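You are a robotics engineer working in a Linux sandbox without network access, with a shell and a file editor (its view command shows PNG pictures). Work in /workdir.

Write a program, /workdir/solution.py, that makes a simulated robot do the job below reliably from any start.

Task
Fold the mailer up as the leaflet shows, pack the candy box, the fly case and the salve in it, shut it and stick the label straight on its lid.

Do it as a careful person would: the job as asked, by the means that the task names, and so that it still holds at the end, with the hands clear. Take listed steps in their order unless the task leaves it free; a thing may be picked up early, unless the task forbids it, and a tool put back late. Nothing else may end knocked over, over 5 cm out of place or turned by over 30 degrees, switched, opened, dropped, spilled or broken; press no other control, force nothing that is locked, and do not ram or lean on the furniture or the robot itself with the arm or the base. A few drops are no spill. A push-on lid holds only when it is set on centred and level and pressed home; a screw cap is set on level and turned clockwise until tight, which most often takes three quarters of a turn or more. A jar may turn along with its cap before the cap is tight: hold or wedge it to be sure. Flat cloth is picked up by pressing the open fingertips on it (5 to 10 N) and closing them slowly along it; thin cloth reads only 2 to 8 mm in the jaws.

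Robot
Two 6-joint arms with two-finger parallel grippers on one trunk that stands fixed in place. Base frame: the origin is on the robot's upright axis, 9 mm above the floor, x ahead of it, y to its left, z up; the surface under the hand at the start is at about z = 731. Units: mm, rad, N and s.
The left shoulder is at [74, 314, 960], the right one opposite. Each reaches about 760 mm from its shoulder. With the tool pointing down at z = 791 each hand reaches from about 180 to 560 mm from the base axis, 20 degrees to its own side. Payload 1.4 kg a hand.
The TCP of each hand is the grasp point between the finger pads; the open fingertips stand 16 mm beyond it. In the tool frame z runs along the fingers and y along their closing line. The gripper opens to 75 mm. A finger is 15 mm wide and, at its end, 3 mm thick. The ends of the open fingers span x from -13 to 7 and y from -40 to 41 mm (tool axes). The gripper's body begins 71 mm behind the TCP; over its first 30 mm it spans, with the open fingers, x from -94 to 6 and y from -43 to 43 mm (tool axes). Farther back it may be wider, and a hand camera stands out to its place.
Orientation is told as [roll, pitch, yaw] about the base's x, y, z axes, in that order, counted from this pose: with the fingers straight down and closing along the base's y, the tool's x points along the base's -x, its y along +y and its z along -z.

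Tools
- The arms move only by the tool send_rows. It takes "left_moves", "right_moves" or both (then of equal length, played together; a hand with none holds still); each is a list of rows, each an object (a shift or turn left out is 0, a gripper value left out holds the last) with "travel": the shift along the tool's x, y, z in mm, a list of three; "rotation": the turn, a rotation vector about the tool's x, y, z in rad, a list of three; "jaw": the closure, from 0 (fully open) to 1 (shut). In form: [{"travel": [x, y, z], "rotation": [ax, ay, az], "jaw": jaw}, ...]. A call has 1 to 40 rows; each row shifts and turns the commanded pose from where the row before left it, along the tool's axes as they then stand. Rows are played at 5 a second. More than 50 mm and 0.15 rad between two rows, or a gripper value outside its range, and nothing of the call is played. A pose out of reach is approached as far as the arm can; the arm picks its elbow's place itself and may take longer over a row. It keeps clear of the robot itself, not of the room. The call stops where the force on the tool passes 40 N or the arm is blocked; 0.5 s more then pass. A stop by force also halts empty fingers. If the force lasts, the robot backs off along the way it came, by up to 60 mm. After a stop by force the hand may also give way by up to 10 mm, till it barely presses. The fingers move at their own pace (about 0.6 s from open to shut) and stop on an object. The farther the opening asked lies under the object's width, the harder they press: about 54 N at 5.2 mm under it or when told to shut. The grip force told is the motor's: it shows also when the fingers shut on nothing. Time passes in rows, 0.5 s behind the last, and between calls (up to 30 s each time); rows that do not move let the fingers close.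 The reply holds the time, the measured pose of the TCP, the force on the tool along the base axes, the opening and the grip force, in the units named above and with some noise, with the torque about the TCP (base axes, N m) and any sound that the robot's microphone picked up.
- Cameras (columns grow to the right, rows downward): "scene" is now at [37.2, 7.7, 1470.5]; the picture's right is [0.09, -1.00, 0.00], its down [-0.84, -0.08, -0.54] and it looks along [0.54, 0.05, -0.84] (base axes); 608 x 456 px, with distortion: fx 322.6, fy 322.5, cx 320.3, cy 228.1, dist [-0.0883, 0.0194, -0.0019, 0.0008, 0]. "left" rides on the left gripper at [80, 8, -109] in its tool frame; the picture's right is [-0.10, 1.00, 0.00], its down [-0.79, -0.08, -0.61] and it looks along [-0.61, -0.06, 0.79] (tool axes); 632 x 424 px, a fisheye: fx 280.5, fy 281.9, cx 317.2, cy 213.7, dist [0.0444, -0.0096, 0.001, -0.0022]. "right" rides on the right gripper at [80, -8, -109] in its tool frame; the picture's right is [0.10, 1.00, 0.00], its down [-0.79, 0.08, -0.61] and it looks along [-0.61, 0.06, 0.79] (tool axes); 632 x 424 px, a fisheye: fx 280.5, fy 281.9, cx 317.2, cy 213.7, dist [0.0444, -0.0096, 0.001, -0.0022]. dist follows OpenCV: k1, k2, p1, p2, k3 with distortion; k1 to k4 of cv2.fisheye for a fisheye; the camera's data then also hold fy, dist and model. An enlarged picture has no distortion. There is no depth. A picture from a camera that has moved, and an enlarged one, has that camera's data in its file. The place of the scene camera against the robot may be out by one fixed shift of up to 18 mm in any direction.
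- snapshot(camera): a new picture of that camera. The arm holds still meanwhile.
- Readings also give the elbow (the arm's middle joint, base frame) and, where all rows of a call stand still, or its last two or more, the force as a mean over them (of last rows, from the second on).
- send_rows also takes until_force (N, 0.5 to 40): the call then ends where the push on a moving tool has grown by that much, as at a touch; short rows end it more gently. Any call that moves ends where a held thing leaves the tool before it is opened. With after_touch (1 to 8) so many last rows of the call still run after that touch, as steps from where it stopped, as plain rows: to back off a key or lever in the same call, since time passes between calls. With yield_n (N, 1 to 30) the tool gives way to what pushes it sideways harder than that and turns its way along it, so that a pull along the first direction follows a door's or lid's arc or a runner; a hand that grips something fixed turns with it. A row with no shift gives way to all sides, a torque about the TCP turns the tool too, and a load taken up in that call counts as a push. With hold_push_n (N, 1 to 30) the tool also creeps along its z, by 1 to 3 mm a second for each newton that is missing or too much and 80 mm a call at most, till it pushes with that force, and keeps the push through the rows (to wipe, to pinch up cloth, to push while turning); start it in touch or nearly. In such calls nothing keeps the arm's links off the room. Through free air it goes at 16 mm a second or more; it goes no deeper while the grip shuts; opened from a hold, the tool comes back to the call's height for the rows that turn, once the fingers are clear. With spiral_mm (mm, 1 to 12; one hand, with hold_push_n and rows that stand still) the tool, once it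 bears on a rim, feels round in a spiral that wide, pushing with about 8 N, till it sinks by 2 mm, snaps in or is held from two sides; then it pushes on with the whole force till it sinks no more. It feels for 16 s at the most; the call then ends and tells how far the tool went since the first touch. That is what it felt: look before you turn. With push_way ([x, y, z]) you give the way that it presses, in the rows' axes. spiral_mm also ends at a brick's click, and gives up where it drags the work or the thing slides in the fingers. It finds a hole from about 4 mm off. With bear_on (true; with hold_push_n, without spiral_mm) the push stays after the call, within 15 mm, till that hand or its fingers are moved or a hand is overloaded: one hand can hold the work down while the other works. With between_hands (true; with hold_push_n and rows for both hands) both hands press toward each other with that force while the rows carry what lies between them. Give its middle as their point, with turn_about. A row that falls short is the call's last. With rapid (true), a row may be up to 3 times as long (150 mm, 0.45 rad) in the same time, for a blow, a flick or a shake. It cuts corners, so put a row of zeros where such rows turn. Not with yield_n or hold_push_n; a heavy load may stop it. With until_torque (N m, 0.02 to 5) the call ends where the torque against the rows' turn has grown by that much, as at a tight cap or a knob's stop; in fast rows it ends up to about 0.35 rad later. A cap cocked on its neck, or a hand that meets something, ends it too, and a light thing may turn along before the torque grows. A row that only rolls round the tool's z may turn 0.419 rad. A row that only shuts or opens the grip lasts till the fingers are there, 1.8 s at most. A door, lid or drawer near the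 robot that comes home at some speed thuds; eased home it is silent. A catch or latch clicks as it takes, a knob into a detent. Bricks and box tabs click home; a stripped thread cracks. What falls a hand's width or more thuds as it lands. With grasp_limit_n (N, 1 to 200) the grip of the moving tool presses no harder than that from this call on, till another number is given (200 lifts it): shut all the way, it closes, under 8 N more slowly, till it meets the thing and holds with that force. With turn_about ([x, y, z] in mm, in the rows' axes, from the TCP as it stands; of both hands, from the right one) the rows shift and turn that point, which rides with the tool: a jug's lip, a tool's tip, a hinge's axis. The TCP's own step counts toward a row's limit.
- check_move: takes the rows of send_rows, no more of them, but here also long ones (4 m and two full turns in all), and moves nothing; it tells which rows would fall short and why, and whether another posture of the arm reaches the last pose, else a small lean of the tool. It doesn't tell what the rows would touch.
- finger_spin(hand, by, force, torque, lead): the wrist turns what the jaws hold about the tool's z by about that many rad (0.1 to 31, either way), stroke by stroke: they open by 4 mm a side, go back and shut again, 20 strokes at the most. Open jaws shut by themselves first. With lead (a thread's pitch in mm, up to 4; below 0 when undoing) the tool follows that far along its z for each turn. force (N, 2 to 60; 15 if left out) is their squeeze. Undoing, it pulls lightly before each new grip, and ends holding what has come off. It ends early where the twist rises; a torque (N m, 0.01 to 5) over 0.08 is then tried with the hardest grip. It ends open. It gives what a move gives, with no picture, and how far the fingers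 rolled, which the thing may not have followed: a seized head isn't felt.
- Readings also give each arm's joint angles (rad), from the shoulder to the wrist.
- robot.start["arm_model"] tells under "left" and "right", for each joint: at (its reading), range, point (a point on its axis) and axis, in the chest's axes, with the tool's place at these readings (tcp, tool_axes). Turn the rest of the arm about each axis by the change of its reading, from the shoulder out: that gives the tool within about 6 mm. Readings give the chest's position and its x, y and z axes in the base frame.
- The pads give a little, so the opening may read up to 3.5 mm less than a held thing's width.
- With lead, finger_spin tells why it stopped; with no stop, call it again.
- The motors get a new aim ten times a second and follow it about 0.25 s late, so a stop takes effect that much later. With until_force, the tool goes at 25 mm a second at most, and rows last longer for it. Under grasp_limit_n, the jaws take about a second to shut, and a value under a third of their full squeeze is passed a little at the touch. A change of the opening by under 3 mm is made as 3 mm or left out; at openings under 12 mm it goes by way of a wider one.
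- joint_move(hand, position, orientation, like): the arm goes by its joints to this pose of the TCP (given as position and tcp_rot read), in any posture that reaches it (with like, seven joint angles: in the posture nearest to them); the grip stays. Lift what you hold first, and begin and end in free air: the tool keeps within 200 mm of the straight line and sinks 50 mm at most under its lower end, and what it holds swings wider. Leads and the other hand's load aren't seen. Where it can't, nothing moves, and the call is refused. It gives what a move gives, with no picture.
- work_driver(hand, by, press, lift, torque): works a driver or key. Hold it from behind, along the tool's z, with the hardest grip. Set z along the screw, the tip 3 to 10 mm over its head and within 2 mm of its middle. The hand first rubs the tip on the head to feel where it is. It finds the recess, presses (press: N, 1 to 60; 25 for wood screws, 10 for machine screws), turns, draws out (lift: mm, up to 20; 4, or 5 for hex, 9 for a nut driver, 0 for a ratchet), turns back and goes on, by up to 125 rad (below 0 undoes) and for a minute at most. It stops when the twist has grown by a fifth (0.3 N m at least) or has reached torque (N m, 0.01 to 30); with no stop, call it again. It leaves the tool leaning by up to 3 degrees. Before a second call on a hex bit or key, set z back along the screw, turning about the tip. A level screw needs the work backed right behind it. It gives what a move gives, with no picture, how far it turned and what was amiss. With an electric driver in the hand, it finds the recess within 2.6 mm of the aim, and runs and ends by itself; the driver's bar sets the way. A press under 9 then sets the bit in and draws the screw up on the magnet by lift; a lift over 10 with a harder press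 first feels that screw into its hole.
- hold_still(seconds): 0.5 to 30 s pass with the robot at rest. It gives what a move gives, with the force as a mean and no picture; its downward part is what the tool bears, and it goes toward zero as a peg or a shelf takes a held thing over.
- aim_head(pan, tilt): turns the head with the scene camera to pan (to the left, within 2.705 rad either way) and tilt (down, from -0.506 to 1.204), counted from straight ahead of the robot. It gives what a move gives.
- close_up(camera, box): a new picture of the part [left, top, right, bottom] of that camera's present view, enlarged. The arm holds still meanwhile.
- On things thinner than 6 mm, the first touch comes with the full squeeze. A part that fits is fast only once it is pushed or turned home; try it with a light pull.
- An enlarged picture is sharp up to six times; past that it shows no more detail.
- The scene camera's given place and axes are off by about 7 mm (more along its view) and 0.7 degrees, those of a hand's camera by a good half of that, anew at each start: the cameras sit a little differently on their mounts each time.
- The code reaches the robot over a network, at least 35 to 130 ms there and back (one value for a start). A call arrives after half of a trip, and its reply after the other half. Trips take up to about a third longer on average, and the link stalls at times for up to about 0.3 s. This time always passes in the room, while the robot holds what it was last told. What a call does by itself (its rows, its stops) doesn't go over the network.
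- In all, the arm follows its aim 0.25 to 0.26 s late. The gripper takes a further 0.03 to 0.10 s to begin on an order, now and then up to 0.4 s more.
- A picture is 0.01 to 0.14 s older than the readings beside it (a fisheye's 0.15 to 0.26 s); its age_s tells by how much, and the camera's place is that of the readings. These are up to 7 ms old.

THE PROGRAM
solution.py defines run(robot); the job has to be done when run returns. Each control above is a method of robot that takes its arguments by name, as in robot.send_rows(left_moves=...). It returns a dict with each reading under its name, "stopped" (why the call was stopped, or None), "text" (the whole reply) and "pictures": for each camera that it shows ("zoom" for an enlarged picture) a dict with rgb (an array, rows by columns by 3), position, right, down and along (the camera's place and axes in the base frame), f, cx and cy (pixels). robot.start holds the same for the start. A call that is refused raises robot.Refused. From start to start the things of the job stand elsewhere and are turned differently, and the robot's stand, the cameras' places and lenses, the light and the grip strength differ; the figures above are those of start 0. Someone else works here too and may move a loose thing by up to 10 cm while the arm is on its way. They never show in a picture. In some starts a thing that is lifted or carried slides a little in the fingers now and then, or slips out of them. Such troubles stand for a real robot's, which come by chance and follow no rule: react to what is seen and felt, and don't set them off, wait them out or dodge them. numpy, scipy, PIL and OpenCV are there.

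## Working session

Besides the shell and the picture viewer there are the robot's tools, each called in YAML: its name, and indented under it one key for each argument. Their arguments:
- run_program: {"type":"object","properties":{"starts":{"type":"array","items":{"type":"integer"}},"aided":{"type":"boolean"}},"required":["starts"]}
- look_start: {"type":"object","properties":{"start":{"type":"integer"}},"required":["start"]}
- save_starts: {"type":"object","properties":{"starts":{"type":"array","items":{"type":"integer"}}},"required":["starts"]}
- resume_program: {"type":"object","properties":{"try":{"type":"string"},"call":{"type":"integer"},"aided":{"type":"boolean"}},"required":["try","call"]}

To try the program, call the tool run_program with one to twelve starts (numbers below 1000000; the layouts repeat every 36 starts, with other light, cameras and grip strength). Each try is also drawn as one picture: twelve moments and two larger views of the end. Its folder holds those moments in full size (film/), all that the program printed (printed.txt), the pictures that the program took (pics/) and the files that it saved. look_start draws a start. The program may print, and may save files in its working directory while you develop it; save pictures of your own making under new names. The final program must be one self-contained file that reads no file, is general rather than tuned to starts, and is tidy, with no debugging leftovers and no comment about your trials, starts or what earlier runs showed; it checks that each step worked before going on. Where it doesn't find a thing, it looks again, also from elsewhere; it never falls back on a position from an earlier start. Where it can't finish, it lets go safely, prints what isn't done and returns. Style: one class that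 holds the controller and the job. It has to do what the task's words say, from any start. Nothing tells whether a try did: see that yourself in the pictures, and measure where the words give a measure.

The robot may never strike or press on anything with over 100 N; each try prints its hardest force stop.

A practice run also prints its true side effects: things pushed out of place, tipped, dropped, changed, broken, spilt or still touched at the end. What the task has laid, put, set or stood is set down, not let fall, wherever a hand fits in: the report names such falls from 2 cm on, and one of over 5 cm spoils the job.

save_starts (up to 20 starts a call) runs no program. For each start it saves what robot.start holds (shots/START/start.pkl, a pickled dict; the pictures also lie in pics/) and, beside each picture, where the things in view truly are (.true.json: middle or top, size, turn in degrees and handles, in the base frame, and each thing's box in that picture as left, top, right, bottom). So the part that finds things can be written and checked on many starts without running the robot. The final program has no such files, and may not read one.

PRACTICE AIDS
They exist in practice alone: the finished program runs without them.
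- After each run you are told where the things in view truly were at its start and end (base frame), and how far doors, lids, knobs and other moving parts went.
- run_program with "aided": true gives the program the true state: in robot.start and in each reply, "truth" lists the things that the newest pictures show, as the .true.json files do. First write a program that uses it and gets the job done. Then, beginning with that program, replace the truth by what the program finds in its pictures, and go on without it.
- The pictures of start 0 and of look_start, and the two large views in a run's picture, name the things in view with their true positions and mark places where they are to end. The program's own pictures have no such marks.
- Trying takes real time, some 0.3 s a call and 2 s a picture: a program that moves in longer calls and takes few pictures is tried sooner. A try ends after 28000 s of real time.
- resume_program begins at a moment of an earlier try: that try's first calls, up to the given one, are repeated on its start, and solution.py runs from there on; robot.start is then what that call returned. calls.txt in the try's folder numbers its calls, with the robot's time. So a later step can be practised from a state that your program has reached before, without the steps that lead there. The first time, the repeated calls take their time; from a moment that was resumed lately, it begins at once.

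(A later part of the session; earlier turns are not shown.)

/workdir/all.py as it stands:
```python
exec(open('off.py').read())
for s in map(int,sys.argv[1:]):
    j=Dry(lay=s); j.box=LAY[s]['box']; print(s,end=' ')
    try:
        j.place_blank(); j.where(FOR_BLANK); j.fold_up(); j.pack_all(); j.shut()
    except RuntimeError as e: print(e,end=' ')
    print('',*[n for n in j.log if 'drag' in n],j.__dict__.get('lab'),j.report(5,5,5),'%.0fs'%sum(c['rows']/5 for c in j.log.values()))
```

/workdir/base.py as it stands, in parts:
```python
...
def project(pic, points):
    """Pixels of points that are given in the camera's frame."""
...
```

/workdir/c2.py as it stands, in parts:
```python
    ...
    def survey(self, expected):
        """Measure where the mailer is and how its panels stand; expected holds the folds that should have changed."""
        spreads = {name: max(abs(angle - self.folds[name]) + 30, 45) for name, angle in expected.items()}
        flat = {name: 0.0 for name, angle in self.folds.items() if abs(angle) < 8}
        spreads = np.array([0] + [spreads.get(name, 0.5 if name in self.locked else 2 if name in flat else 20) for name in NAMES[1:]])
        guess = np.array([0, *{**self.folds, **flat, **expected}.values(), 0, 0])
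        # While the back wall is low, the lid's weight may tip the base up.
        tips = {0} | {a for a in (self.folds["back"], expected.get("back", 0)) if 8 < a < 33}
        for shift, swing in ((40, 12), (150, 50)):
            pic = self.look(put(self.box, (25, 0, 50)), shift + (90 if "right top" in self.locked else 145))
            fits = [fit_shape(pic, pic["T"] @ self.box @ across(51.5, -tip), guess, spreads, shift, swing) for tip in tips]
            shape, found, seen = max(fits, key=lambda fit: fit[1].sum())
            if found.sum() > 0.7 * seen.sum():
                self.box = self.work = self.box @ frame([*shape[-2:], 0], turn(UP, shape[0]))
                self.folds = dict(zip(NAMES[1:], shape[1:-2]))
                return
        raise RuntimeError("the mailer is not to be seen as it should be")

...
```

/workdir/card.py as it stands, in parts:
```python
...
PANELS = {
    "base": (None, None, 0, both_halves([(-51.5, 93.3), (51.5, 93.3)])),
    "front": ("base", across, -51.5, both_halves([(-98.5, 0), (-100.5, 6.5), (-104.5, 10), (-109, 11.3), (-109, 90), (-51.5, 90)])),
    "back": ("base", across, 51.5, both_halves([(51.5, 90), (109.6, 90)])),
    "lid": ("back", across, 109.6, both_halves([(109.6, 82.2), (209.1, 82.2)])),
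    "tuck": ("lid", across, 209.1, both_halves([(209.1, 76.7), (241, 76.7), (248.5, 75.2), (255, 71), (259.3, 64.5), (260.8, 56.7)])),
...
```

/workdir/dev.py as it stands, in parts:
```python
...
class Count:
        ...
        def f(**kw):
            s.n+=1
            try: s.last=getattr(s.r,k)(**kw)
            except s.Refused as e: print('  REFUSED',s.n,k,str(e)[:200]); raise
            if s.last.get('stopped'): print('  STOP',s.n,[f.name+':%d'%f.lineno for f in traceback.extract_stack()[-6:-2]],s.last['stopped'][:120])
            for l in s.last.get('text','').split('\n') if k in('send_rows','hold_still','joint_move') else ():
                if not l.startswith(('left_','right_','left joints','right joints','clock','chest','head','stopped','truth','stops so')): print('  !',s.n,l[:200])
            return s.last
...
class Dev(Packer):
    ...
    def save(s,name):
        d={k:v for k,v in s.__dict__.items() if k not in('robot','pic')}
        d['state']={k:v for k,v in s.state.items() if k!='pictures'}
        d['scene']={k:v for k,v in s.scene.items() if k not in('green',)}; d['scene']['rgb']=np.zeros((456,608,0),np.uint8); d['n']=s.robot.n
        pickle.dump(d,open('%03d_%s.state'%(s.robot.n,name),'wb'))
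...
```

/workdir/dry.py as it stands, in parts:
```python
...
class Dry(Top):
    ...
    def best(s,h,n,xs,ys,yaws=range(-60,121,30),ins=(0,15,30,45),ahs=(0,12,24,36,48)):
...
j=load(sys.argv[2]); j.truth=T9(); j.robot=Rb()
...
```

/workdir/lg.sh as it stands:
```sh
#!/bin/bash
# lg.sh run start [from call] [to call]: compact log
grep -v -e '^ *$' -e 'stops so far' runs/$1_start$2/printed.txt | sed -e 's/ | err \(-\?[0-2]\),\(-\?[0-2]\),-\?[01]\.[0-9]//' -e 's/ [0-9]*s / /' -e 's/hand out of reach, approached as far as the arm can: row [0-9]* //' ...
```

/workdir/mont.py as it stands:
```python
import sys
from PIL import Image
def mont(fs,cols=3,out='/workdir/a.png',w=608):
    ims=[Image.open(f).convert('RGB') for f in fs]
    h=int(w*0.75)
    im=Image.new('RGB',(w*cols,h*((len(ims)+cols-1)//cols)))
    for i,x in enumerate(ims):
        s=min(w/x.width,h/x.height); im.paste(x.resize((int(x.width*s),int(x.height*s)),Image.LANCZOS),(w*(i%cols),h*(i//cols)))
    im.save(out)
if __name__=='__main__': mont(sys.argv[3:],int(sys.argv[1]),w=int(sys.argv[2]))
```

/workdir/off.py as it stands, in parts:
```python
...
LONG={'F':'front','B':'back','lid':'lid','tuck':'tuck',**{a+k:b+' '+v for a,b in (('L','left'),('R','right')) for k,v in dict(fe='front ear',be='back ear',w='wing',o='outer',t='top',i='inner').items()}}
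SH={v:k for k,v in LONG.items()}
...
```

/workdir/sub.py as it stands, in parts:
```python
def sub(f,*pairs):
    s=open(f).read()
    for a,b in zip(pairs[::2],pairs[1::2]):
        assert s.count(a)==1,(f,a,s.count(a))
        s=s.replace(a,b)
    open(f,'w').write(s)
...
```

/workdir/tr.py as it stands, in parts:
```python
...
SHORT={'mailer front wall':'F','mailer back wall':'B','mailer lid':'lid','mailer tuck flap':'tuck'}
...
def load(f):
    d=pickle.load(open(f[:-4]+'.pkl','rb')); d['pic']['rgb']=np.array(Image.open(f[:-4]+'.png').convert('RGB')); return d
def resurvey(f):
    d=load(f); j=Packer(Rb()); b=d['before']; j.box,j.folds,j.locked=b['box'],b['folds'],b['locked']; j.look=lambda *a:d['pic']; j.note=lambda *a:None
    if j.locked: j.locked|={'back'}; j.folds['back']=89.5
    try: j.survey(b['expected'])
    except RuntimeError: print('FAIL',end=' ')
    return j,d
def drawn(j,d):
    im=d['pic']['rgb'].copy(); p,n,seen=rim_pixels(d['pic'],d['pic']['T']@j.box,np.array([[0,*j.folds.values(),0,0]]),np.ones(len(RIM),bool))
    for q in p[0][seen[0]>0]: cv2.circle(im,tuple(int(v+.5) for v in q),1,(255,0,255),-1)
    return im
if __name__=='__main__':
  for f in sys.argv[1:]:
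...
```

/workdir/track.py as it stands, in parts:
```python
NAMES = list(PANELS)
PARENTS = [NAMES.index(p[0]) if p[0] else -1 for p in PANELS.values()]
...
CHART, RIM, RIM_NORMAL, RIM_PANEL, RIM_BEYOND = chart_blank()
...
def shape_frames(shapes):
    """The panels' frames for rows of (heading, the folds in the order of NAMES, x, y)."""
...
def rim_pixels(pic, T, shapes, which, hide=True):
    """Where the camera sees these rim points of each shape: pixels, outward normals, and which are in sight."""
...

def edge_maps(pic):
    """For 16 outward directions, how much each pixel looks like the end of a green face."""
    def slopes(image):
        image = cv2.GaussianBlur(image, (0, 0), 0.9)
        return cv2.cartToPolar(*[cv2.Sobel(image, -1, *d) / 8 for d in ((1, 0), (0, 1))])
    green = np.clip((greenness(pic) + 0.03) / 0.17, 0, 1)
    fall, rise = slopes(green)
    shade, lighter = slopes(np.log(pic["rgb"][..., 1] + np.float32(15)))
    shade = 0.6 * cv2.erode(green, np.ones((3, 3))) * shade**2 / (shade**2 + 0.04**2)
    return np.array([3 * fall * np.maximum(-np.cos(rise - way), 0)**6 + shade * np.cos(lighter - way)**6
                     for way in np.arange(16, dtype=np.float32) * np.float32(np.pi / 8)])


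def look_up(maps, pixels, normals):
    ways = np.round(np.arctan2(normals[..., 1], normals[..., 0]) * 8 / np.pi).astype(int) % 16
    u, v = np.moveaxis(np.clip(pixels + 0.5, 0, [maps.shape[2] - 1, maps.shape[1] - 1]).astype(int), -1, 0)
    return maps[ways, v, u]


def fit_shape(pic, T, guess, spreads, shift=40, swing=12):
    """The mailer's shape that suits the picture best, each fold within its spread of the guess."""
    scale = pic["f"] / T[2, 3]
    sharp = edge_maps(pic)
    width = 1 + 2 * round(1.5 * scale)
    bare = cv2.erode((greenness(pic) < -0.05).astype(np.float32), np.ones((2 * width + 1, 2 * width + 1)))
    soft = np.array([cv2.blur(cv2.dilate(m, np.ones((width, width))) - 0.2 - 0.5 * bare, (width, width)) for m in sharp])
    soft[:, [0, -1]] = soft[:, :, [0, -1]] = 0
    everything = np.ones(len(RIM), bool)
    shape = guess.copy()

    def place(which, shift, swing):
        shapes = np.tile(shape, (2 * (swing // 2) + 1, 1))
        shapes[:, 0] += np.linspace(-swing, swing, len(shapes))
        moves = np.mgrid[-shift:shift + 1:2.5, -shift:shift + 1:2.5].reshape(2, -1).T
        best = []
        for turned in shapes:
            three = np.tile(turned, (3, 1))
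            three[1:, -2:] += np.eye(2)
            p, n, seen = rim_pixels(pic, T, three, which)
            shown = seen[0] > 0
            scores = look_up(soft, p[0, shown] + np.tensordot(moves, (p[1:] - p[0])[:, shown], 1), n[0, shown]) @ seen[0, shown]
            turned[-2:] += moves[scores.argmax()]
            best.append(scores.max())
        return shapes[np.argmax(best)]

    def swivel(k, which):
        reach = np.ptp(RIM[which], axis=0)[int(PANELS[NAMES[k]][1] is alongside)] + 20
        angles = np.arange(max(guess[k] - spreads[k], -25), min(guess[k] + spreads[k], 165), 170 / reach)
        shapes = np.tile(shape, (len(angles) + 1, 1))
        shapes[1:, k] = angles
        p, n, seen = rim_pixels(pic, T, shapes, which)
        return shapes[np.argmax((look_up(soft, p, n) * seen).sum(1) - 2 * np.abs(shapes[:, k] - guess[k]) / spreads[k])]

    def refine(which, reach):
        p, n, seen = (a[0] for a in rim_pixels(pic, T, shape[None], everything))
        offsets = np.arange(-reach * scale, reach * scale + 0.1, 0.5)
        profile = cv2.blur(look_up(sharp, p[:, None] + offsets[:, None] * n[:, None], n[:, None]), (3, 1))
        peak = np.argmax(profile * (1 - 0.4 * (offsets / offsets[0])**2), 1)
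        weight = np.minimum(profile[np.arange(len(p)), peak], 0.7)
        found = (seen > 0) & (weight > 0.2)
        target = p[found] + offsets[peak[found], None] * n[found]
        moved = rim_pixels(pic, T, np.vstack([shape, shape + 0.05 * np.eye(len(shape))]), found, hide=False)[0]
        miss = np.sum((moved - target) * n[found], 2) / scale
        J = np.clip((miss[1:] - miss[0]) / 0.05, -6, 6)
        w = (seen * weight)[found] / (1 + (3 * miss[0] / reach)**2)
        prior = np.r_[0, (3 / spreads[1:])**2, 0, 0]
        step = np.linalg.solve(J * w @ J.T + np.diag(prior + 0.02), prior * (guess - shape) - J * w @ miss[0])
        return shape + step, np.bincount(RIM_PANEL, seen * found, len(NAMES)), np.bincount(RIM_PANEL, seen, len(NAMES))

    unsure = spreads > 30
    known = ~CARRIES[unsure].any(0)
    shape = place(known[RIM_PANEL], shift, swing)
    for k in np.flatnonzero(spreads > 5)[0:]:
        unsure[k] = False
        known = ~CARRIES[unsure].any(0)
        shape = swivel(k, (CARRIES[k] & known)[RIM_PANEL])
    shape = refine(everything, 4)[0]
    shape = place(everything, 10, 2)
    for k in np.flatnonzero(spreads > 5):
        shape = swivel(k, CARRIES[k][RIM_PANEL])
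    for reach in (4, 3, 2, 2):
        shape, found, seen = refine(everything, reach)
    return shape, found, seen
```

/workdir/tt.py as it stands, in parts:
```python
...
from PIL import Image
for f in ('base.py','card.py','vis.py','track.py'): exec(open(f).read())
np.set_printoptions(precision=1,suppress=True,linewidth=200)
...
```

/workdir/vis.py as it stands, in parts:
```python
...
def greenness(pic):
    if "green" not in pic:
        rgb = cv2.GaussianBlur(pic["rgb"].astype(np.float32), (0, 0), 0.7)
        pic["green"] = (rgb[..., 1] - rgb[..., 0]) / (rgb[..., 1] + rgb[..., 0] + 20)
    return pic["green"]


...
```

```bash
cd /workdir && cat sub.py && mkdir -p old/v84 && cp base.py card.py vis.py track.py things.py c?.py old/v84/ && cat > /tmp/p.py <<'E'
from sub import *
sub('track.py','''def edge_maps(pic):''','''def silhouettes(pic, T, shapes, size):
    """The masks, of this smaller size, that these shapes fill in the picture."""
    masks = np.zeros((len(shapes), *size), np.uint8)
    for F, panel in zip((T @ shape_frames(shapes)).swapaxes(0, 1), PANELS.values()):
        corners = project(pic, np.einsum("nij,pj->npi", F[:, :3, :2], panel[3]) + F[:, None, :3, 3])
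        for mask, polygon in zip(masks, (corners + 0.5) * size[0] / len(pic["rgb"]) - 0.5):
            cv2.fillPoly(mask, [np.round(8 * polygon).astype(np.int32)], 1, shift=3)
    return masks


def edge_maps(pic):''',
'''    """The mailer's shape that suits the picture best, each fold within its spread of the guess."""
    scale = pic["f"] / T[2, 3]
''','''    """The mailer's shape that suits the picture best, each fold within its spread of the guess.

    Gives its score, the shape, the share of its edges that were found, and how many mm2 of its silhouette are amiss."""
    scale = pic["f"] / T[2, 3]
    green = cv2.resize(np.clip(greenness(pic) / 0.04, -1, 1), None, fx=0.5 / scale, fy=0.5 / scale, interpolation=cv2.INTER_AREA)
''',
'''    def swivel(k, which):''','''    def scores(shapes, which):
        p, n, seen = rim_pixels(pic, T, shapes, which)
        return (look_up(soft, p, n) * seen).sum(1) + np.tensordot(silhouettes(pic, T, shapes, green.shape), green) / AREA

    def swivel(k, which):''',
'''        p, n, seen = rim_pixels(pic, T, shapes, which)
        return shapes[np.argmax((look_up(soft, p, n) * seen).sum(1) - 2''','''        return shapes[np.argmax(scores(shapes, which) - 2''',
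'''            scores = look_up(soft, p[0, shown]''','''            fits = look_up(soft, p[0, shown]''',
'''moves[scores.argmax()]
            best.append(scores.max())''','''moves[fits.argmax()]
            best.append(fits.max())''',
'''(spreads > 5)[0:]:''','''(spreads > 5):''',
'''    return shape, found, seen
''','''    mask = silhouettes(pic, T, shape[None], green.shape)[0]
    blobs = cv2.connectedComponents((green > 0.9).astype(np.uint8))[1]
    beyond = np.isin(blobs, blobs[(mask > 0) & (blobs > 0)]) & (cv2.dilate(mask, np.ones((5, 5))) == 0)
    return scores(shape[None], everything)[0], shape, found / seen, 4 * beyond.sum()
''',
'''np.bincount(RIM_PANEL, seen * found, len(NAMES)), np.bincount(RIM_PANEL, seen, len(NAMES))''','''seen @ found, seen.sum()''',
'''NAMES = list''','''AREA = float(__import__('os').environ.get('AREA', 30))
NAMES = list''')
sub('c2.py','''        guess = np.array([0, *{**self.folds, **flat, **expected}.values(), 0, 0])
''','''        guesses = {(0, *{**self.folds, **flat, **change}.values(), 0, 0) for change in (expected, {})}
''',
'''guess, spreads, shift, swing) for tip in tips]
            shape, found, seen = max(fits, key=lambda fit: fit[1].sum())
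            if found.sum() > 0.7 * seen.sum():''','''np.array(guess), spreads, shift, swing)
                    for tip in tips for guess in guesses]
            _, shape, found, amiss = max(fits, key=lambda fit: fit[0])
            self.fit = found, amiss
            if found > 0.7:''')
E
PYTHONPATH=. python3 /tmp/p.py
cat > ev.py <<'E'
exec(open('tr.py').read().split("if __name__")[0])
from multiprocessing import Pool
def truth(f,d):
    n=int(re.search(r'v_(\d+)',f)[1]); t={}
    for l in open(os.path.dirname(f)+'/trace.txt'):
        if int(l.split()[0])>n: break
        t.update({k:float(v) for k,v in re.findall(r'(\w+)=(-?\d+)',l.split('|')[1])})
    t.update({v:d['truth'][k]['now'] for k,v in SHORT.items() if k in d['truth']}); return t
def errs(folds,t,locked):
    g=lambda k:t.get(SH[k],0); e={}
    for k in folds:
        if k in locked or 'top' in k: continue
        e[SH[k]]=folds[k]-g(k)+((folds[k.replace('inner','top')]-g(k.replace('inner','top'))) if 'inner' in k else 0)
    return e
def one(f):
    t0=time.process_time(); j,d=resurvey(f); t=truth(f,d)
    return f[5:-4],errs(d['folds'],t,j.locked),errs(j.folds,t,j.locked),j.fit,time.process_time()-t0,np.linalg.norm((j.box-d['box'])[:2,3])
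if __name__=='__main__':
    fs=[f for a in sys.argv[1:] for f in sorted(glob.glob('runs/%s/v_*.pkl'%a)) if 'before' in pickle.load(open(f,'rb')) and not re.search('slide|look|drag',f)]
    R=Pool(2).map(one,fs); pickle.dump(R,open('/tmp/ev.pkl','wb'))
    for k in LONG:
        print(k,*['%.1f/%.0f/%d'%(np.mean(np.abs(e)),np.percentile(np.abs(e),98),np.sum(np.abs(e)>15)) for e in ([r[i][k] for r in R if k in r[i]] for i in (1,2))],end=' | ')
    print('\ntime',np.mean([r[4] for r in R]),len(R))
    for r in R:
        bad={k:round(v) for k,v in r[2].items() if abs(v)>(30 if k[1:]=='i' else 15)}
        if bad or r[3][0]<.75 or r[3][1]>150 or r[5]>3: print(r[0],bad,'%.2f %d'%r[3],round(r[5]))
E
time OMP_NUM_THREADS=1 python3 ev.py '08[34]*' | cut -c1-400 | head -70
```

```text
def sub(f,*pairs):
    s=open(f).read()
    for a,b in zip(pairs[::2],pairs[1::2]):
        assert s.count(a)==1,(f,a,s.count(a))
        s=s.replace(a,b)
    open(f,'w').write(s)
def method(f,name,text):
    import re
    s=open(f).read()
    m=re.search(r'^( *)def %s\(.*?(?=\n\n+\1\S|\n\n\n|\n*\Z)'%name,s,re.S|re.M)
    open(f,'w').write(s[:m.start()]+text.strip('\n')+s[m.end():])
F 1.0/3/0 1.0/3/0 | B 1.0/3/0 1.0/3/0 | lid 1.8/5/4 1.5/5/2 | tuck 1.6/18/8 1.5/15/7 | Lfe 1.8/9/0 2.5/10/1 | Lbe 2.5/11/0 2.5/11/0 | Lw 1.6/5/4 1.4/3/3 | Lo 0.9/3/0 0.9/3/0 | 
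numpy/_core/fromnumeric.py:3860: RuntimeWarning: Mean of empty slice.
  return _methods._mean(a, axis=axis, dtype=dtype,
numpy/_core/_methods.py:144: RuntimeWarning: invalid value encountered in scalar divide
  ret = ret.dtype.type(ret / rcount)
Traceback (most recent call last):
  File "/workdir/ev.py", line 22, in <module>
    print(k,*['%.1f/%.0f/%d'%(np.mean(np.abs(e)),np.percentile(np.abs(e),98),np.sum(np.abs(e)>15)) for e in ([r[i][k] for r in R if k in r[i]] for i in (1,2))],end=' | ')
                                                 ~~~~~~~~~~~~~^^^^^^^^^^^^^^
IndexError: index -1 is out of bounds for axis 0 with size 0

real	3m51.804s
user	6m47.656s
sys	0m20.621s
```

```bash
cd /workdir && python3 - <<'E'
from sub import *
sub('ev.py',"    for k in LONG:\n","    for k in [k for k in LONG if k[1:]!='t']:\n","R=Pool(2).map(one,fs); pickle.dump(R,open('/tmp/ev.pkl','wb'))","R=Pool(2).map(one,fs) if fs else pickle.load(open('/tmp/ev.pkl','rb')); pickle.dump(R,open('/tmp/ev.pkl','wb'))")
E
python3 ev.py | cut -c1-500 | head -60
```

```text
F 1.0/3/0 1.0/3/0 | B 1.0/3/0 1.0/3/0 | lid 1.8/5/4 1.5/5/2 | tuck 1.6/18/8 1.5/15/7 | Lfe 1.8/9/0 2.5/10/1 | Lbe 2.5/11/0 2.5/11/0 | Lw 1.6/5/4 1.4/3/3 | Lo 0.9/3/0 0.9/3/0 | Li 3.6/20/6 3.6/20/6 | Rfe 1.8/7/2 1.8/7/2 | Rbe 1.5/10/0 1.4/10/0 | Rw 1.6/8/2 1.5/8/1 | Ro 4.1/39/19 4.1/39/19 | Ri 5.4/97/5 4.0/11/3 | 
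time 1.4014736773442622 305
084_start1/v_359_shift {} 0.95 1172 0
084_start1/v_372_raise_inner_r {} 0.96 1268 0
084_start1/v_390_fold_ear_r_1 {} 0.90 1128 0
084_start1/v_408_fold_ear_r_- {} 0.89 1212 0
084_start1/v_427_pull_side_r {'Ro': 29} 0.93 1188 0
084_start1/v_444_roll_side_r {'Ro': -38} 0.94 1104 0
084_start1/v_461_crease_top_r {} 0.95 1096 0
084_start1/v_487_seat_tab_r {} 0.93 1104 0
084_start1/v_499_press_top_r {} 0.94 1128 0
084_start1/v_514_pack_c {} 0.96 1032 0
084_start1/v_566_pack_c {} 0.94 1040 0
084_start1/v_598_pack_s {} 0.96 980 0
084_start1/v_630_pack_f {} 0.96 964 0
084_start14/v_407_pull_side_r {'Ro': 28} 0.91 0 0
084_start14/v_424_roll_side_r {'Ro': -39} 0.93 0 0
084_start20/v_537_shift {} 0.97 1788 0
084_start20/v_550_raise_inner_r {} 0.95 1784 0
084_start20/v_567_fold_ear_r_1 {} 0.92 1808 0
084_start20/v_584_fold_ear_r_- {} 0.91 1768 0
084_start20/v_602_pull_side_r {'Ro': 25} 0.93 0 0
084_start20/v_619_roll_side_r {'Ro': -38} 0.97 0 0
084_start20/v_656_seat_tab_r {} 0.92 1820 0
084_start20/v_665_press_top_r {} 0.91 1820 0
084_start20/v_700_pack_c {} 0.97 568 0
084_start20/v_734_pack_s {} 0.96 580 0
084_start20/v_754_pack_f {} 0.96 556 0
084_start20/v_828_fold_tuck {'Rw': 41} 0.89 696 0
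084_start20/v_858_shut_lid {} 0.81 724 0
084_start20/v_885_shut_lid {'lid': 27, 'tuck': -73} 0.15 21112 0
084_start22/v_317_fold_ear_l_- {'Lfe': -91} 0.93 0 0
084_start22/v_516_pull_side_r {'Ro': 28} 0.89 1164 0
084_start22/v_533_roll_side_r {'Ro': -39} 0.94 1096 0
084_start22/v_549_crease_top_r {} 0.93 1064 0
084_start22/v_603_seat_tab_r {'Ro': -34} 0.93 1072 0
084_start22/v_616_crease_top_r {} 0.93 1032 0
084_start22/v_642_seat_tab_r {} 0.92 1088 0
084_start22/v_654_press_top_r {} 0.91 1048 0
084_start22/v_689_pack_c {} 0.97 1052 0
084_start22/v_710_pack_s {} 0.95 1056 0
084_start22/v_738_pack_f {} 0.92 1036 0
084_start22/v_861_shut_lid {'tuck': 18} 0.86 0 0
084_start26/v_094_raise_inner_l {} 0.98 3176 0
084_start26/v_352_shift {} 0.96 1800 0
084_start26/v_365_raise_inner_r {} 0.96 1804 0
084_start26/v_451_roll_side_r {'Ro': -40} 0.96 0 0
084_start26/v_517_seat_tab_r {'Ri': 177} 0.89 36 0
084_start26/v_655_seat_tab_r {'Ro': -16} 0.92 0 0
084_start26/v_669_crease_top_r {'Ri': 153} 0.85 144 0
084_start26/v_723_seat_tab_r {'Ro': -29, 'Ri': 182} 0.83 948 0
084_start28/v_426_shift {} 0.97 1376 0
084_start28/v_439_raise_inner_r {} 0.96 1340 0
084_start28/v_456_fold_ear_r_1 {} 0.96 1344 0
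084_start28/v_474_fold_ear_r_- {'Rfe': -72} 0.93 1340 0
084_start28/v_493_pull_side_r {'Ro': 28} 0.91 816 0
084_start28/v_510_roll_side_r {'Ro': -40} 0.95 680 0
084_start28/v_524_crease_top_r {} 0.96 756 0
084_start28/v_553_seat_tab_r {} 0.92 704 0
084_start28/v_561_press_top_r {} 0.92 696 0
```

```bash
cd /workdir && python3 ev.py | cut -c1-200 | tail -n +61 | grep -v '{} '; cat > sh.py <<'E'
exec(open('tr.py').read().split("if __name__")[0])
from mont import mont
fs=[]
for i,f in enumerate(sys.argv[1:]):
    f=glob.glob('runs/'+f+'*.png')[0]; j,d=resurvey(f); Image.fromarray(drawn(j,d)).save('/tmp/s%d.png'%i); fs.append('/tmp/s%d.png'%i)
    print(f[5:-4],*['%s=%.0f'%(SH[k],v) for k,v in j.folds.items() if k not in j.locked and abs(v)>3],'%.2f %d'%j.fit)
mont(fs,3,w=600)
E
rm -f a.png; python3 sh.py 084_start22/v_317 084_start28/v_474 084_start20/v_828 084_start20/v_858 084_start5/v_668 084_start5/v_720
```

```text
084_start33/v_379_fold_ear_r_- {'Rfe': -67} 0.88 0 0
084_start33/v_415_roll_side_r {'Ro': -39} 0.95 0 0
084_start33/v_751_shut_lid {'tuck': 16} 0.81 0 0
084_start33/v_780_stick_label {'tuck': 16} 0.83 0 0
084_start33/v_808_smooth_label {'tuck': 17} 0.83 0 0
084_start5/v_466_pull_side_r {'Ro': 32} 0.93 0 0
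084_start5/v_483_roll_side_r {'Ro': -38} 0.96 0 0
084_start5/v_629_shift {'Lw': 39} 0.92 960 0
084_start5/v_654_fold_wing_r {'Lw': 51} 0.88 1364 0
084_start5/v_668_fold_tuck {'Lw': 44} 0.87 1040 0
084_start5/v_697_shut_lid {'tuck': 51} 0.82 884 0
084_start5/v_743_stick_label {'lid': 82, 'tuck': 30} 0.79 8588 0
084_start7/v_443_pull_side_r {'Ro': 25} 0.96 0 0
084_start7/v_460_roll_side_r {'Ro': -40} 0.95 0 0
084_start22/v_317_fold_ear_l_- F=78 B=78 Lbe=87 Li=73 Rfe=-13 Rbe=-13 0.93 0
084_start28/v_474_fold_ear_r_- Rfe=88 Rbe=89 Ri=76 0.93 1340
084_start20/v_828_fold_tuck lid=11 tuck=58 Lw=85 Rw=82 0.89 696
084_start20/v_858_shut_lid lid=9 tuck=49 0.81 724
084_start5/v_668_fold_tuck lid=8 tuck=55 Lw=91 Rw=95 0.87 1040
084_start5/v_720_shut_lid lid=11 tuck=48 0.86 640
```

View /workdir/a.png

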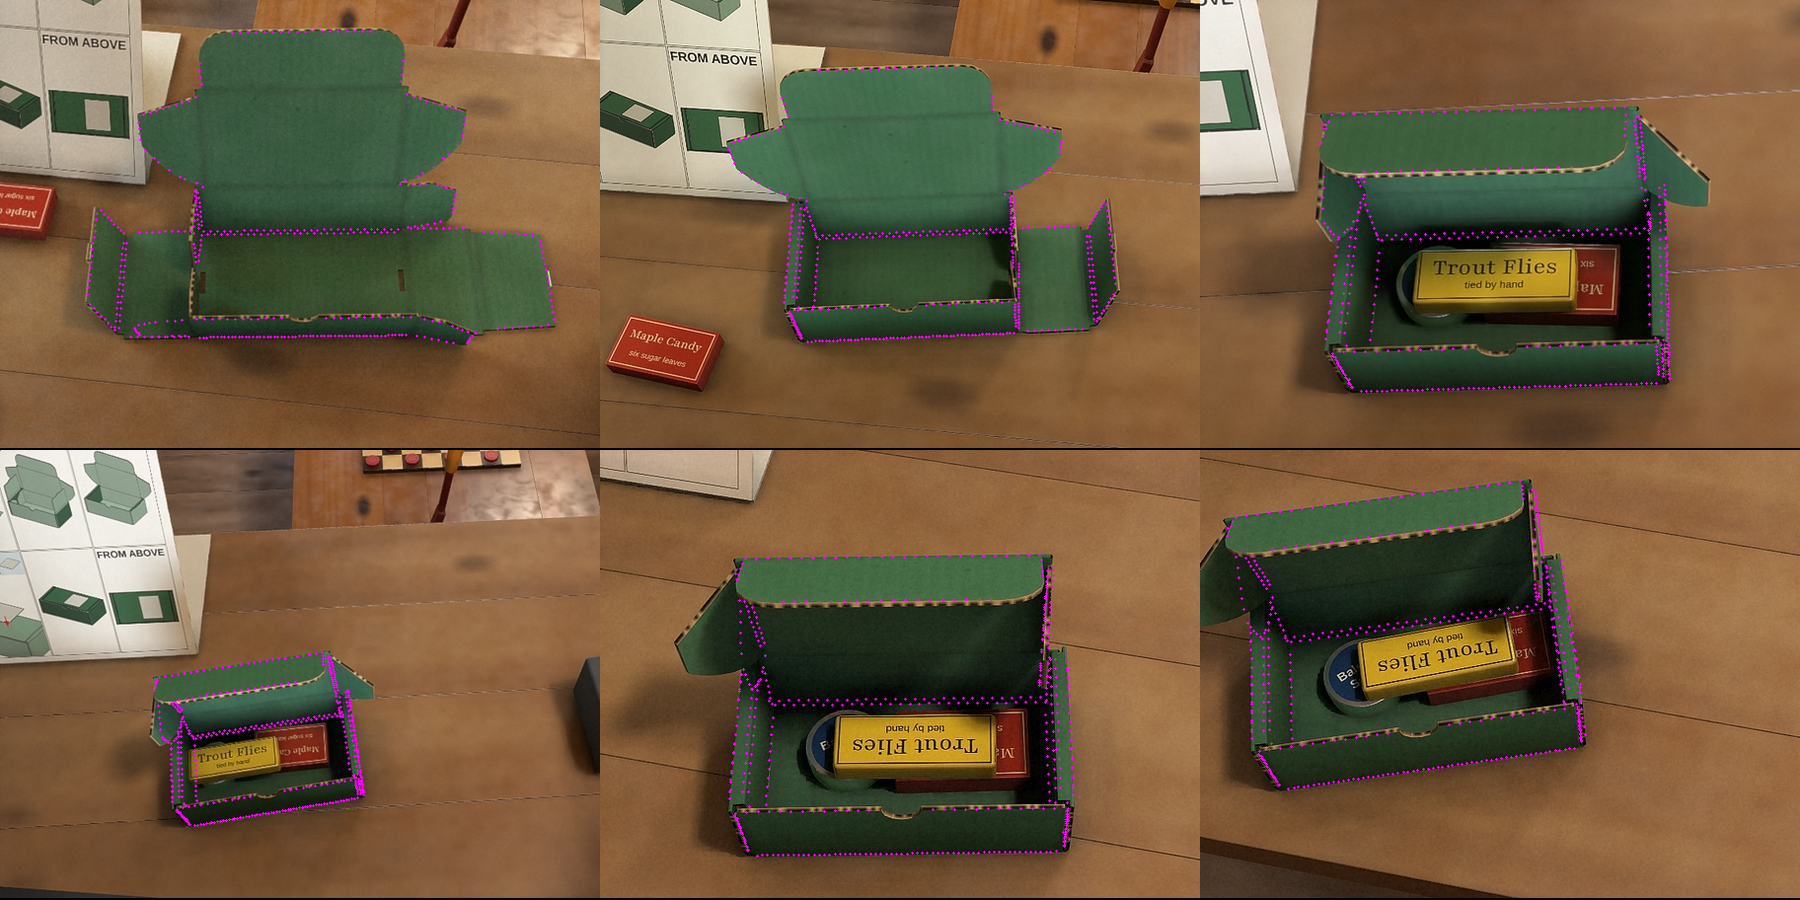

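```bash
cd /workdir && for s in 1 7 14 22 33; do ./lg.sh 084 $s | grep -A30 -m1 fold_wing | grep -v '^  !' | cut -c1-100 | tr '\n' ' ' | sed 's/at [0-9]*,//g'; echo; done; for s in 1 7 14 20 22 33; do echo $s; grep -E 'fold_wing:(9|10) ' runs/084_start$s/trace.txt | awk '{w="";for(i=1;i<=NF;i++) if($i~/^[LR]w=/) w=$i; printf "%s(%s) ",$4,w}' | sed 's/[LR]w=//g'; echo; done
```

```text
[661 fold_wing_l] Lt=85~90 Lw=94~86 -9,10 [668 shift] Li=96~90 Lw=82~83 78,7 [691 fold_wing_r] Lt=83~90 Rw~95 77,7 [705 fold_tuck] lid=10~15 tuck=59~54 76,6 [730 shut_lid] lid~95 tuck=88~81 Lt=93~90 Li=86~90 Lw=89~83 56,-13   # label by -1 15 9.625 [757 stick_label] 56,-14   # label [  0.8 -22.6  60. ] 4.9 [785 smooth_label] 56,-14 The mailer is folded, packed, shut and labelled. 
[628 fold_wing_l] Lw=95~96 49,2 [651 fold_wing_r] Rw~99 46,2 [665 fold_tuck] lid=10~15 tuck=59~56 47,1 [690 shut_lid] lid~94 tuck=88~81 47,-2   # label by 1 0 12.5 [716 stick_label] 46,-2   # label [ -1.3 -22.3  60. ] 0.0 [744 smooth_label] 46,-2 The mailer is folded, packed, shut and labelled. 
[617 fold_wing_l] Lw=94~96 95,1 [640 fold_wing_r] Rw~89 94,1 [654 fold_tuck] lid=13~17 tuck=59~56 96,1 [676 shut_lid] lid=91~94 tuck=88~82 96,-4   # label by 1 0 12.5 [703 stick_label] 96,-4   # label [ -2.8 -23.1  60. ] 0.3 [731 smooth_label] 96,-4 The mailer is folded, packed, shut and labelled. 
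[769 fold_wing_l] Lw=95~91 -8,4 [776 shift] Li=96~90 Lw=83~85 79,7 [799 fold_wing_r] Rw~58 77,6 [821 fold_wing_r] Lt=83~90 Rw~95 76,6 [834 fold_tuck] lid=10~14 tuck=59~56 78,5   STOP 846 ['steer_tuck:1495', 'fork:1482', 'move:694', 'play:1692'] stopped in row 2 (left hand): t   STOP 851 ['shut_lid:1504', 'steer_tuck:1497', 'move:694', 'play:1692'] stopped in row 3 (left hand [861 shut_lid] lid=30~34 tuck=79~97 Lt=91~90 Li=89~90 Lw=88~85 143,-2 [883 shut_lid] lid=91~95 tuck=88~82 143,-5   # label by -1 60 -0.9243884905976074 [910 stick_label] 143,-5   # label [ -5.2 -22.1  60. ] 5.4 [938 smooth_label] 143,-5 The mailer is folded, packed, shut and labelled. 
[605 fold_wing_l] Lw=96~90 -16,4 [612 shift] Lt=83~90 Li=96~90 Lw=84~85 88,-4 [638 fold_wing_r] Lt=81~90 Li=98~90 Rw~56 92,-4 [662 fold_wing_r] Lt=79~90 Li=100~90 95,-3 [686 fold_wing_r] Lt=78~90 Li=101~90 Rw~95 96,-3 [700 fold_tuck] lid=9~13 tuck=59~56 Lt=78~90 Li=101~90 94,-7   STOP 717 ['shut_lid:1504', 'steer_tuck:1497', 'move:694', 'play:1692'] stopped in row 3 (left hand [726 shut_lid] lid=34~39 tuck=78~75 Lt=82~90 Li=97~90 Lw=88~84 98,-11 [751 shut_lid] lid=91~96 tuck=88~103 104,-13   # label by 1 0 12.5 [780 stick_label] tuck=88~104 103,-13   # label [ -4.2 -24.1  60. ] 0.5 [808 smooth_label] tuck=88~106 103,-13 The mailer is folded, packed, shut and labelled. 
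1
57,122,103(5) 49,122,106(10) 40,121,107(18) 29,113,108(39) 23,109,105(49) 21,101,107(64) 23,91,106(87) 24,67,113(128) 28,61,109(141) 37,53,108(160) 55,119,99(5) 53,120,105(9) 39,118,105(22) 30,112,106(39) 25,107,105(48) 22,99,105(66) 24,89,107(84) 22,73,104(117) 28,52,112(146) 39,52,110(159) 
7
60,119,105(5) 52,120,106(10) 40,117,107(22) 32,112,109(38) 25,106,107(51) 24,100,107(64) 26,90,109(86) 22,67,111(127) 29,57,112(145) 38,51,111(162) 59,121,103(6) 52,122,107(10) 37,120,106(22) 31,115,108(36) 23,109,106(50) 22,102,107(65) 25,91,109(88) 21,69,109(128) 29,58,113(147) 41,52,112(164) 
14
59,121,105(7) 53,122,108(10) 40,120,107(22) 31,113,109(42) 25,106,107(58) 26,103,108(66) 22,87,107(100) 19,67,109(130) 28,58,110(146) 37,53,108(161) 59,117,103(5) 52,118,107(10) 38,117,104(23) 30,111,106(40) 24,107,104(50) 22,99,105(66) 24,90,107(88) 21,69,106(126) 25,54,110(145) 36,48,110(163) 
20
57,120,106(6) 51,121,110(10) 39,120,108(19) 27,111,108(47) 25,108,108(52) 22,102,109(65) 18,85,107(98) 17,69,108(121) 25,61,108(139) 41,53,111(161) 59,122,105(3) 52,122,107(8) 40,122,106(16) 31,113,109(32) 27,109,109(43) 23,103,108(58) 26,92,110(76) 36,86,111(81) 51,78,115() 64,72,117(86) 
22
57,121,102(6) 50,122,105(10) 42,121,107(18) 30,112,108(41) 26,108,107(49) 24,101,107(64) 21,89,106(93) 22,68,110(127) 28,57,111(144) 40,53,111(162) 61,121,104(4) 53,122,105(9) 41,118,106(22) 33,110,109(33) 26,107,107(44) 28,102,109(56) 28,91,108(74) 40,86,113(72) 53,78,119(79) 65,74,120(85) 59,121,102() 49,117,107() 36,113,106() 28,108,106(57) 22,97,107(75) 24,88,109(91) 27,74,110(116) 29,62,109(139) 35,52,107(158) 
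33
59,119,107(4) 49,119,108(10) 42,118,109(18) 35,111,112(28) 28,107,110(39) 26,99,112(62) 27,91,107(82) 21,68,110(126) 25,55,109(144) 36,48,108(164) 59,119,103(-1) 49,120,104(7) 39,119,108(14) 32,112,111(26) 29,112,109(29) 26,108,109(36) 21,102,108(53) 25,91,110(72) 36,85,111(74) 50,77,114(80) 61,72,114(88) 53,120,100() 44,117,103() 33,113,105() 26,104,106() 18,95,105(67) 23,89,105(76) 32,85,106(79) 45,76,110(81) 58,68,115(88) 49,116,101() 43,117,104() 32,112,103() 26,105,105(59) 20,95,105(76) 21,88,106(89) 18,75,104(113) 28,61,109(142) 37,53,109(162) 
```

```bash
cd /workdir && rm -f a.png; python3 mont.py 5 380 $(for n in 051 070 080 090 101 111 121 131 142 182; do ls runs/084_start28/v_$n*.png; done); awk '$1>=62 && $1<=131' runs/084_start28/trace.txt | grep -v withdraw | awk 'NR%7==2||NR%7==6' | sed 's/ w0.0//g' | cut -c1-150
```

```text
63 rub:9 L -191,73,5 e -5,-0,7 F -8,3,12  R -86,149,3 e -3,2,4 F -10,2,9 | x=510 y=24
67 rub:9 L -103,50,6 e 3,-5,8 F -2,1,6  R 0,168,4 e 2,3,5 F -6,0,6 | 
72 rub:6 L -153,63,8 e 2,0,9 F 0,1,11  R -49,155,5 e -0,-0,7 F -1,0,7 | 
76 rub:9 L -55,150,5 e 4,-3,6 F -5,-1,5  R -148,68,2 e -9,-9,4 F 1,2,1 | x=611 y=16 yaw=90
81 rub:5 L -96,48,7 e -2,-0,1 F 3,-0,1  R -95,109,7 e 0,0,1 F -1,0,2 | 
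85 rub:9 L -77,92,6 e 4,2,7 F -4,-1,6  R -169,31,4 e -5,-11,6 F 4,-0,3 | x=586 y=17 yaw=67
88 rub:12 L -69,99,58 e -1,-1,-1 F 4,1,-2  R -181,10,57 e -1,1,-1 F 1,-1,-2 | 
94 rub:9 L -49,109,5 e 3,2,6 F -9,-1,6  R 12,160,7 e 7,-0,9 F 8,-2,3 | x=579 yaw=50
97 rub:9 L -12,109,7 e 5,-3,8 F -2,-0,5  R -35,141,28 e 52,-11,29 F 16,0,4 | 
104 rub:9 L -89,74,8 e 5,-1,10 F 2,-2,6  R 5,160,3 e 1,2,5 F -1,1,3 | x=592 yaw=42
107 rub:9 L -72,119,5 e 3,-0,7 F -7,-1,6  R -125,101,17 e 3,-26,19 F 10,-3,9 | x=586 y=45 yaw=28
113 rub:6 L -75,105,6 e -3,-1,8 F -4,1,9  R -30,141,4 e -0,-1,5 F -5,2,7 | 
116 rub:9 L -70,114,8 e 4,1,10 F 2,-3,5  R -104,118,12 e -6,-21,14 F 11,-5,8 | y=48
122 rub:5 L -71,111,6 e -1,1,0 F -0,-0,2  R -36,139,6 e 0,-0,1 F 1,0,2 | 
125 rub:9 L -68,113,8 e 4,0,10 F 5,-3,5  R -51,129,18 e 21,-11,19 F 11,-5,5 | 
129 rub:12 L -74,109,58 e -2,-2,-1 F -1,-0,-3  R -125,134,58 e -1,-2,-1 F -0,-1,-2 | y=52
```

View /workdir/a.png

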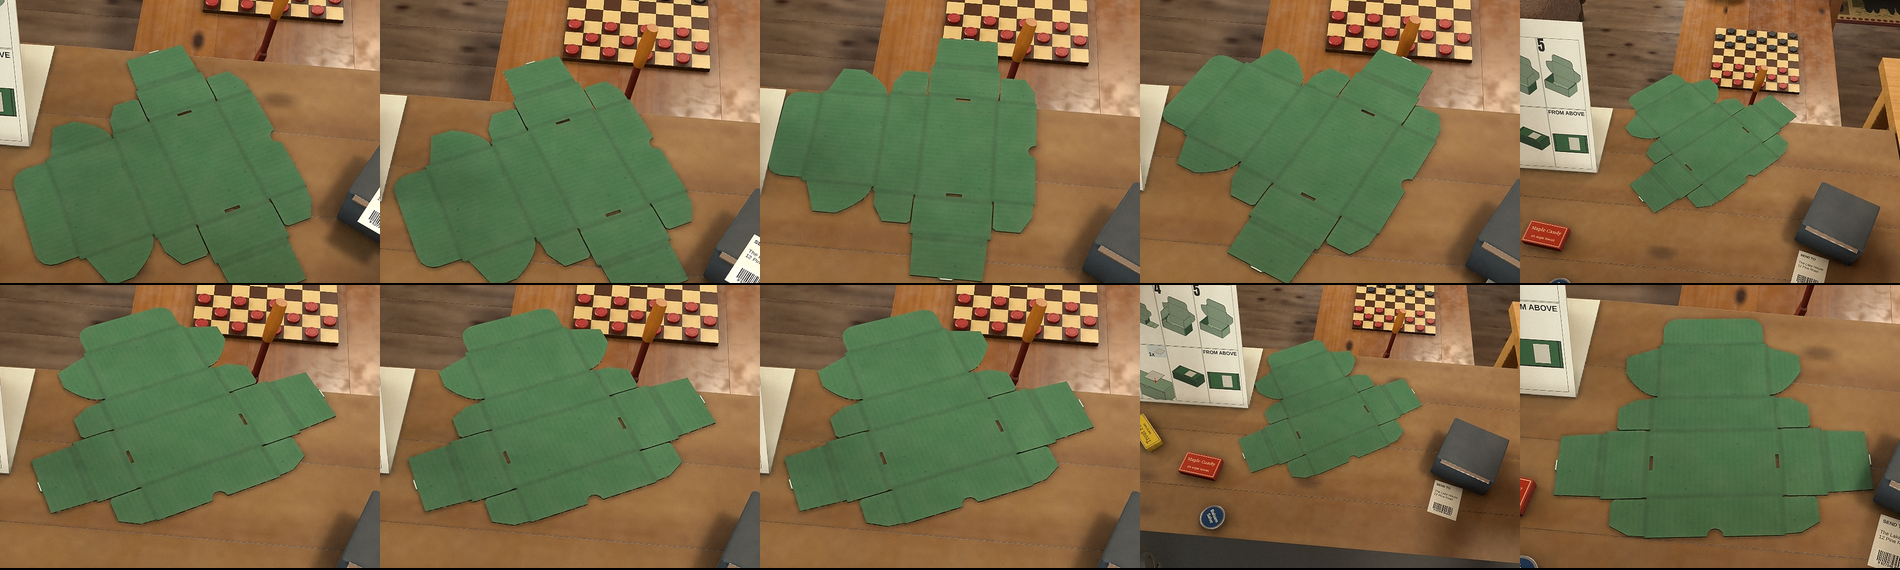

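```bash
cd /workdir && grep -h 'passed its' runs/08[2-4]*/printed.txt | cut -c1-220; awk '$1>=475 && $1<=483' runs/084_start28/trace.txt | cut -c1-150; grep -B3 -A3 'passed its' runs/084_start33/printed.txt | cut -c1-150; sed -n '/^def true_tool/,/^def string/p' base.py; for s in 1 7 14 22 33; do echo -n "$s: "; grep -o '^\[[0-9]* [a-z_1-]*' runs/084_start$s/printed.txt | cut -d' ' -f2 | sort | uniq -c | awk '$1>1&&$2!="look"{printf "%s×%s ",$2,$1}'; grep -c leant runs/084_start$s/printed.txt; done
```

```text
  STOP 390 ['bend:820', 'go:787', 'move:695', 'play:1661'] stopped in row 1 (left hand): the force on the tool passed its limit at 40 N (the readings are from after the stop); the
  STOP 488 ['pull_side:1184', 'go:795', 'move:694', 'play:1692'] stopped in row 2 (left hand): the force on the tool passed its limit at 40 N (the readings are from after the stop); the
  STOP 434 ['come:801', 'go:795', 'move:694', 'play:1692'] stopped in row 5 (left hand): the force on the tool passed its limit at 40 N (the readings are from after the stop); the
475 pull_side:3 L -32,49,105 e -3,1,-2 F 0,1,4 w0.0 | 
476 pull_side:3 L -11,34,7 e -3,1,-0 F 0,1,6 w0.0 | Rfe=93
477 pull_side:3 L -8,34,8 e -0,1,7 F -3,2,21 w0.0 | 
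478 pull_side:4 R -31,190,123 e -1,-0,-4 F -5,3,-0 w50.2 | 
479 pull_side:4 R 0,165,33 e 0,0,-3 F -4,3,1 w50.2 | 
480 pull_side:5 R 3,165,34 e 3,-0,-2 F -2,1,2 w2.1 | 
481 pull_side:6 R 4,162,53 e 4,4,-4 F 5,1,-4 w2.1 | Ro=16 Ri=59
482 pull_side:6 R 2,143,79 e 2,-1,4 F 0,4,-1 w2.1 | Ri=38
483 pull_side:6 R -0,129,89 e -0,1,-1 F -5,8,-0 w2.1 | Ri=25
[398 pull_side_r] 688s Ro~42 Ri=31~39 | err 1,-2,-0.1 at 407,88,-8
[415 roll_side_r] 717s Ro~51 Rt~39 Ri~61 | err 2,-2,-0.3 at 408,87,-8
[432 crease_top_r] 752s Rt~46 Ri~76 | err 1,-2,-0.3 at 409,87,-8
  STOP 434 ['come:801', 'go:795', 'move:694', 'play:1692'] stopped in row 5 (left hand): the force on the tool passed its limit at 40 N (the readings 
[439 seat_tab_r] 763s | err 1,-1,0.3 at 411,90,-9
[454 crease_top_r] 797s | err 1,-1,-0.3 at 417,97,-8
  ! 474 heard: click
def true_tool(arm, q, push=None, error=None):
    """Where the tool really is at the motor angles q: base, joint zeros, sag and play corrected."""
    e = arm["error"] if error is None else error
    T, J, points = forward(arm, q)
    g = weight_torques(T, J, points)
    q = q + e[1] + e[2] * g + e[3] * np.tanh(g / 0.1)
    if push is not None:
        load = -J[:3].T @ push / 1000
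        q = q + FLEX * load + PLAY * (np.tanh((g + load) / 0.1) - np.tanh(g / 0.1))
    return small(e[0]) @ forward(arm, q)[0]


def inverse(arm, goal, q):
    """Joint angles near q for a tool frame, and by how much they miss it. Short of reach, the tool leans."""
    weight = np.array([1, 1, 1, 30, 30, 30.0])
    low, high = arm["range"].T
    for _ in range(40):
        T, J, _ = forward(arm, q)
        miss = weight * np.r_[goal[:3, 3] - T[:3, 3], cv2.Rodrigues(goal[:3, :3] @ T[:3, :3].T)[0].ravel()]
        J = J * weight[:, None]
        for _ in range(2):
            step = np.linalg.solve(J.T @ J + 2 * np.eye(6), J.T @ miss)
            J = J * np.where(step > 0, q < high, q > low)
        q = np.clip(q + step * min(1, 0.4 / (np.abs(step).max() + 1e-9)), low, high)
        if np.abs(step).max() < 0.001:
            break
    return q, float(np.linalg.norm(miss))


def string(a, b, radius, count):
1: drag_c×2 pack_c×2 shift×3 slide×5 1
7: fold_ear_l_1×2 slide×6 1
14: slide×2 1
22: crease_top_r×2 fold_wing_r×2 seat_tab_r×2 shift×3 shut_lid×2 slide×11 1
33: crease_top_r×2 fold_wing_r×3 seat_tab_r×2 shift×3 shut_lid×2 slide×2 1
```

```bash
cd /workdir && grep -h leant runs/08[2-4]*/printed.txt | wc -l; for d in runs/08[2-4]*; do grep -A0 leant $d/printed.txt | while read l; do n=$(echo $l | cut -d' ' -f2); echo "${d:5} $(echo $l | cut -d' ' -f4,5,11) $(grep "^$n " $d/trace.txt | cut -d' ' -f2-8)"; done; done | awk '!s[$1 $5]++' | cut -c1-120; OMP_NUM_THREADS=1 python3 all.py 26; rm -f a.png; python3 mont.py 2 800 runs/084_start26/film/07* runs/084_start26/film/08*
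```

```text
15
084_start1 right forearm 4 nudge_walls:4 L 67,67,187 e 22,9,2 F 7,0,0
084_start14 right forearm 5 nudge_walls:4 L 68,68,189 e 23,10,4 F 7,1,1
084_start20 right forearm 5 nudge_walls:4 L 67,66,188 e 21,8,4 F 7,3,0
084_start22 right forearm 5 nudge_walls:4 L 66,68,187 e 21,10,2 F 7,2,0
084_start26 left forearm 6 raise_inner:4 L -5,31,9 e 3,-2,2 F 1,0,3
084_start26 -- 
084_start26 left forearm 8 fold_ear:13 L -3,32,9 e 5,-1,2 F -0,0,3
084_start26 left forearm 9 pull_side:3 L -4,37,5 e 4,4,4 F 0,3,15
084_start26 left forearm 5 pull_side:4 R -28,188,129 e 2,-1,2 F -4,6,-0
084_start26 left forearm 7 roll_side:3 L -5,33,5 e 3,-0,3 F -1,-0,13
084_start26 left forearm 6 roll_side:4 R -4,200,132 e -4,-1,0 F -4,6,0
084_start26 left forearm 5 seat_tab:10 R -7,90,20 e -7,-0,-20 F 6,-9,-7
084_start28 right forearm 4 nudge_walls:4 L 68,69,189 e 23,11,4 F 7,3,1
084_start33 right forearm 5 nudge_walls:4 L 69,67,190 e 24,9,5 F 7,2,1
084_start7 right forearm 5 nudge_walls:4 L 66,63,189 e 21,5,5 F 7,2,1
26 (380,112,-6|30)(412,224,14|29)s [197. 473.] [100 -80](412,80,4|5)(412,224,14|29) drags None crease_wall1:o1 lift_back:o5 raise_innerr:m34 crease_topr:m5 packc:o-49 drags:o4 packs:o-49 packf:o-34 fold_wingr:o-11 shut_lid:m12 985s
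```

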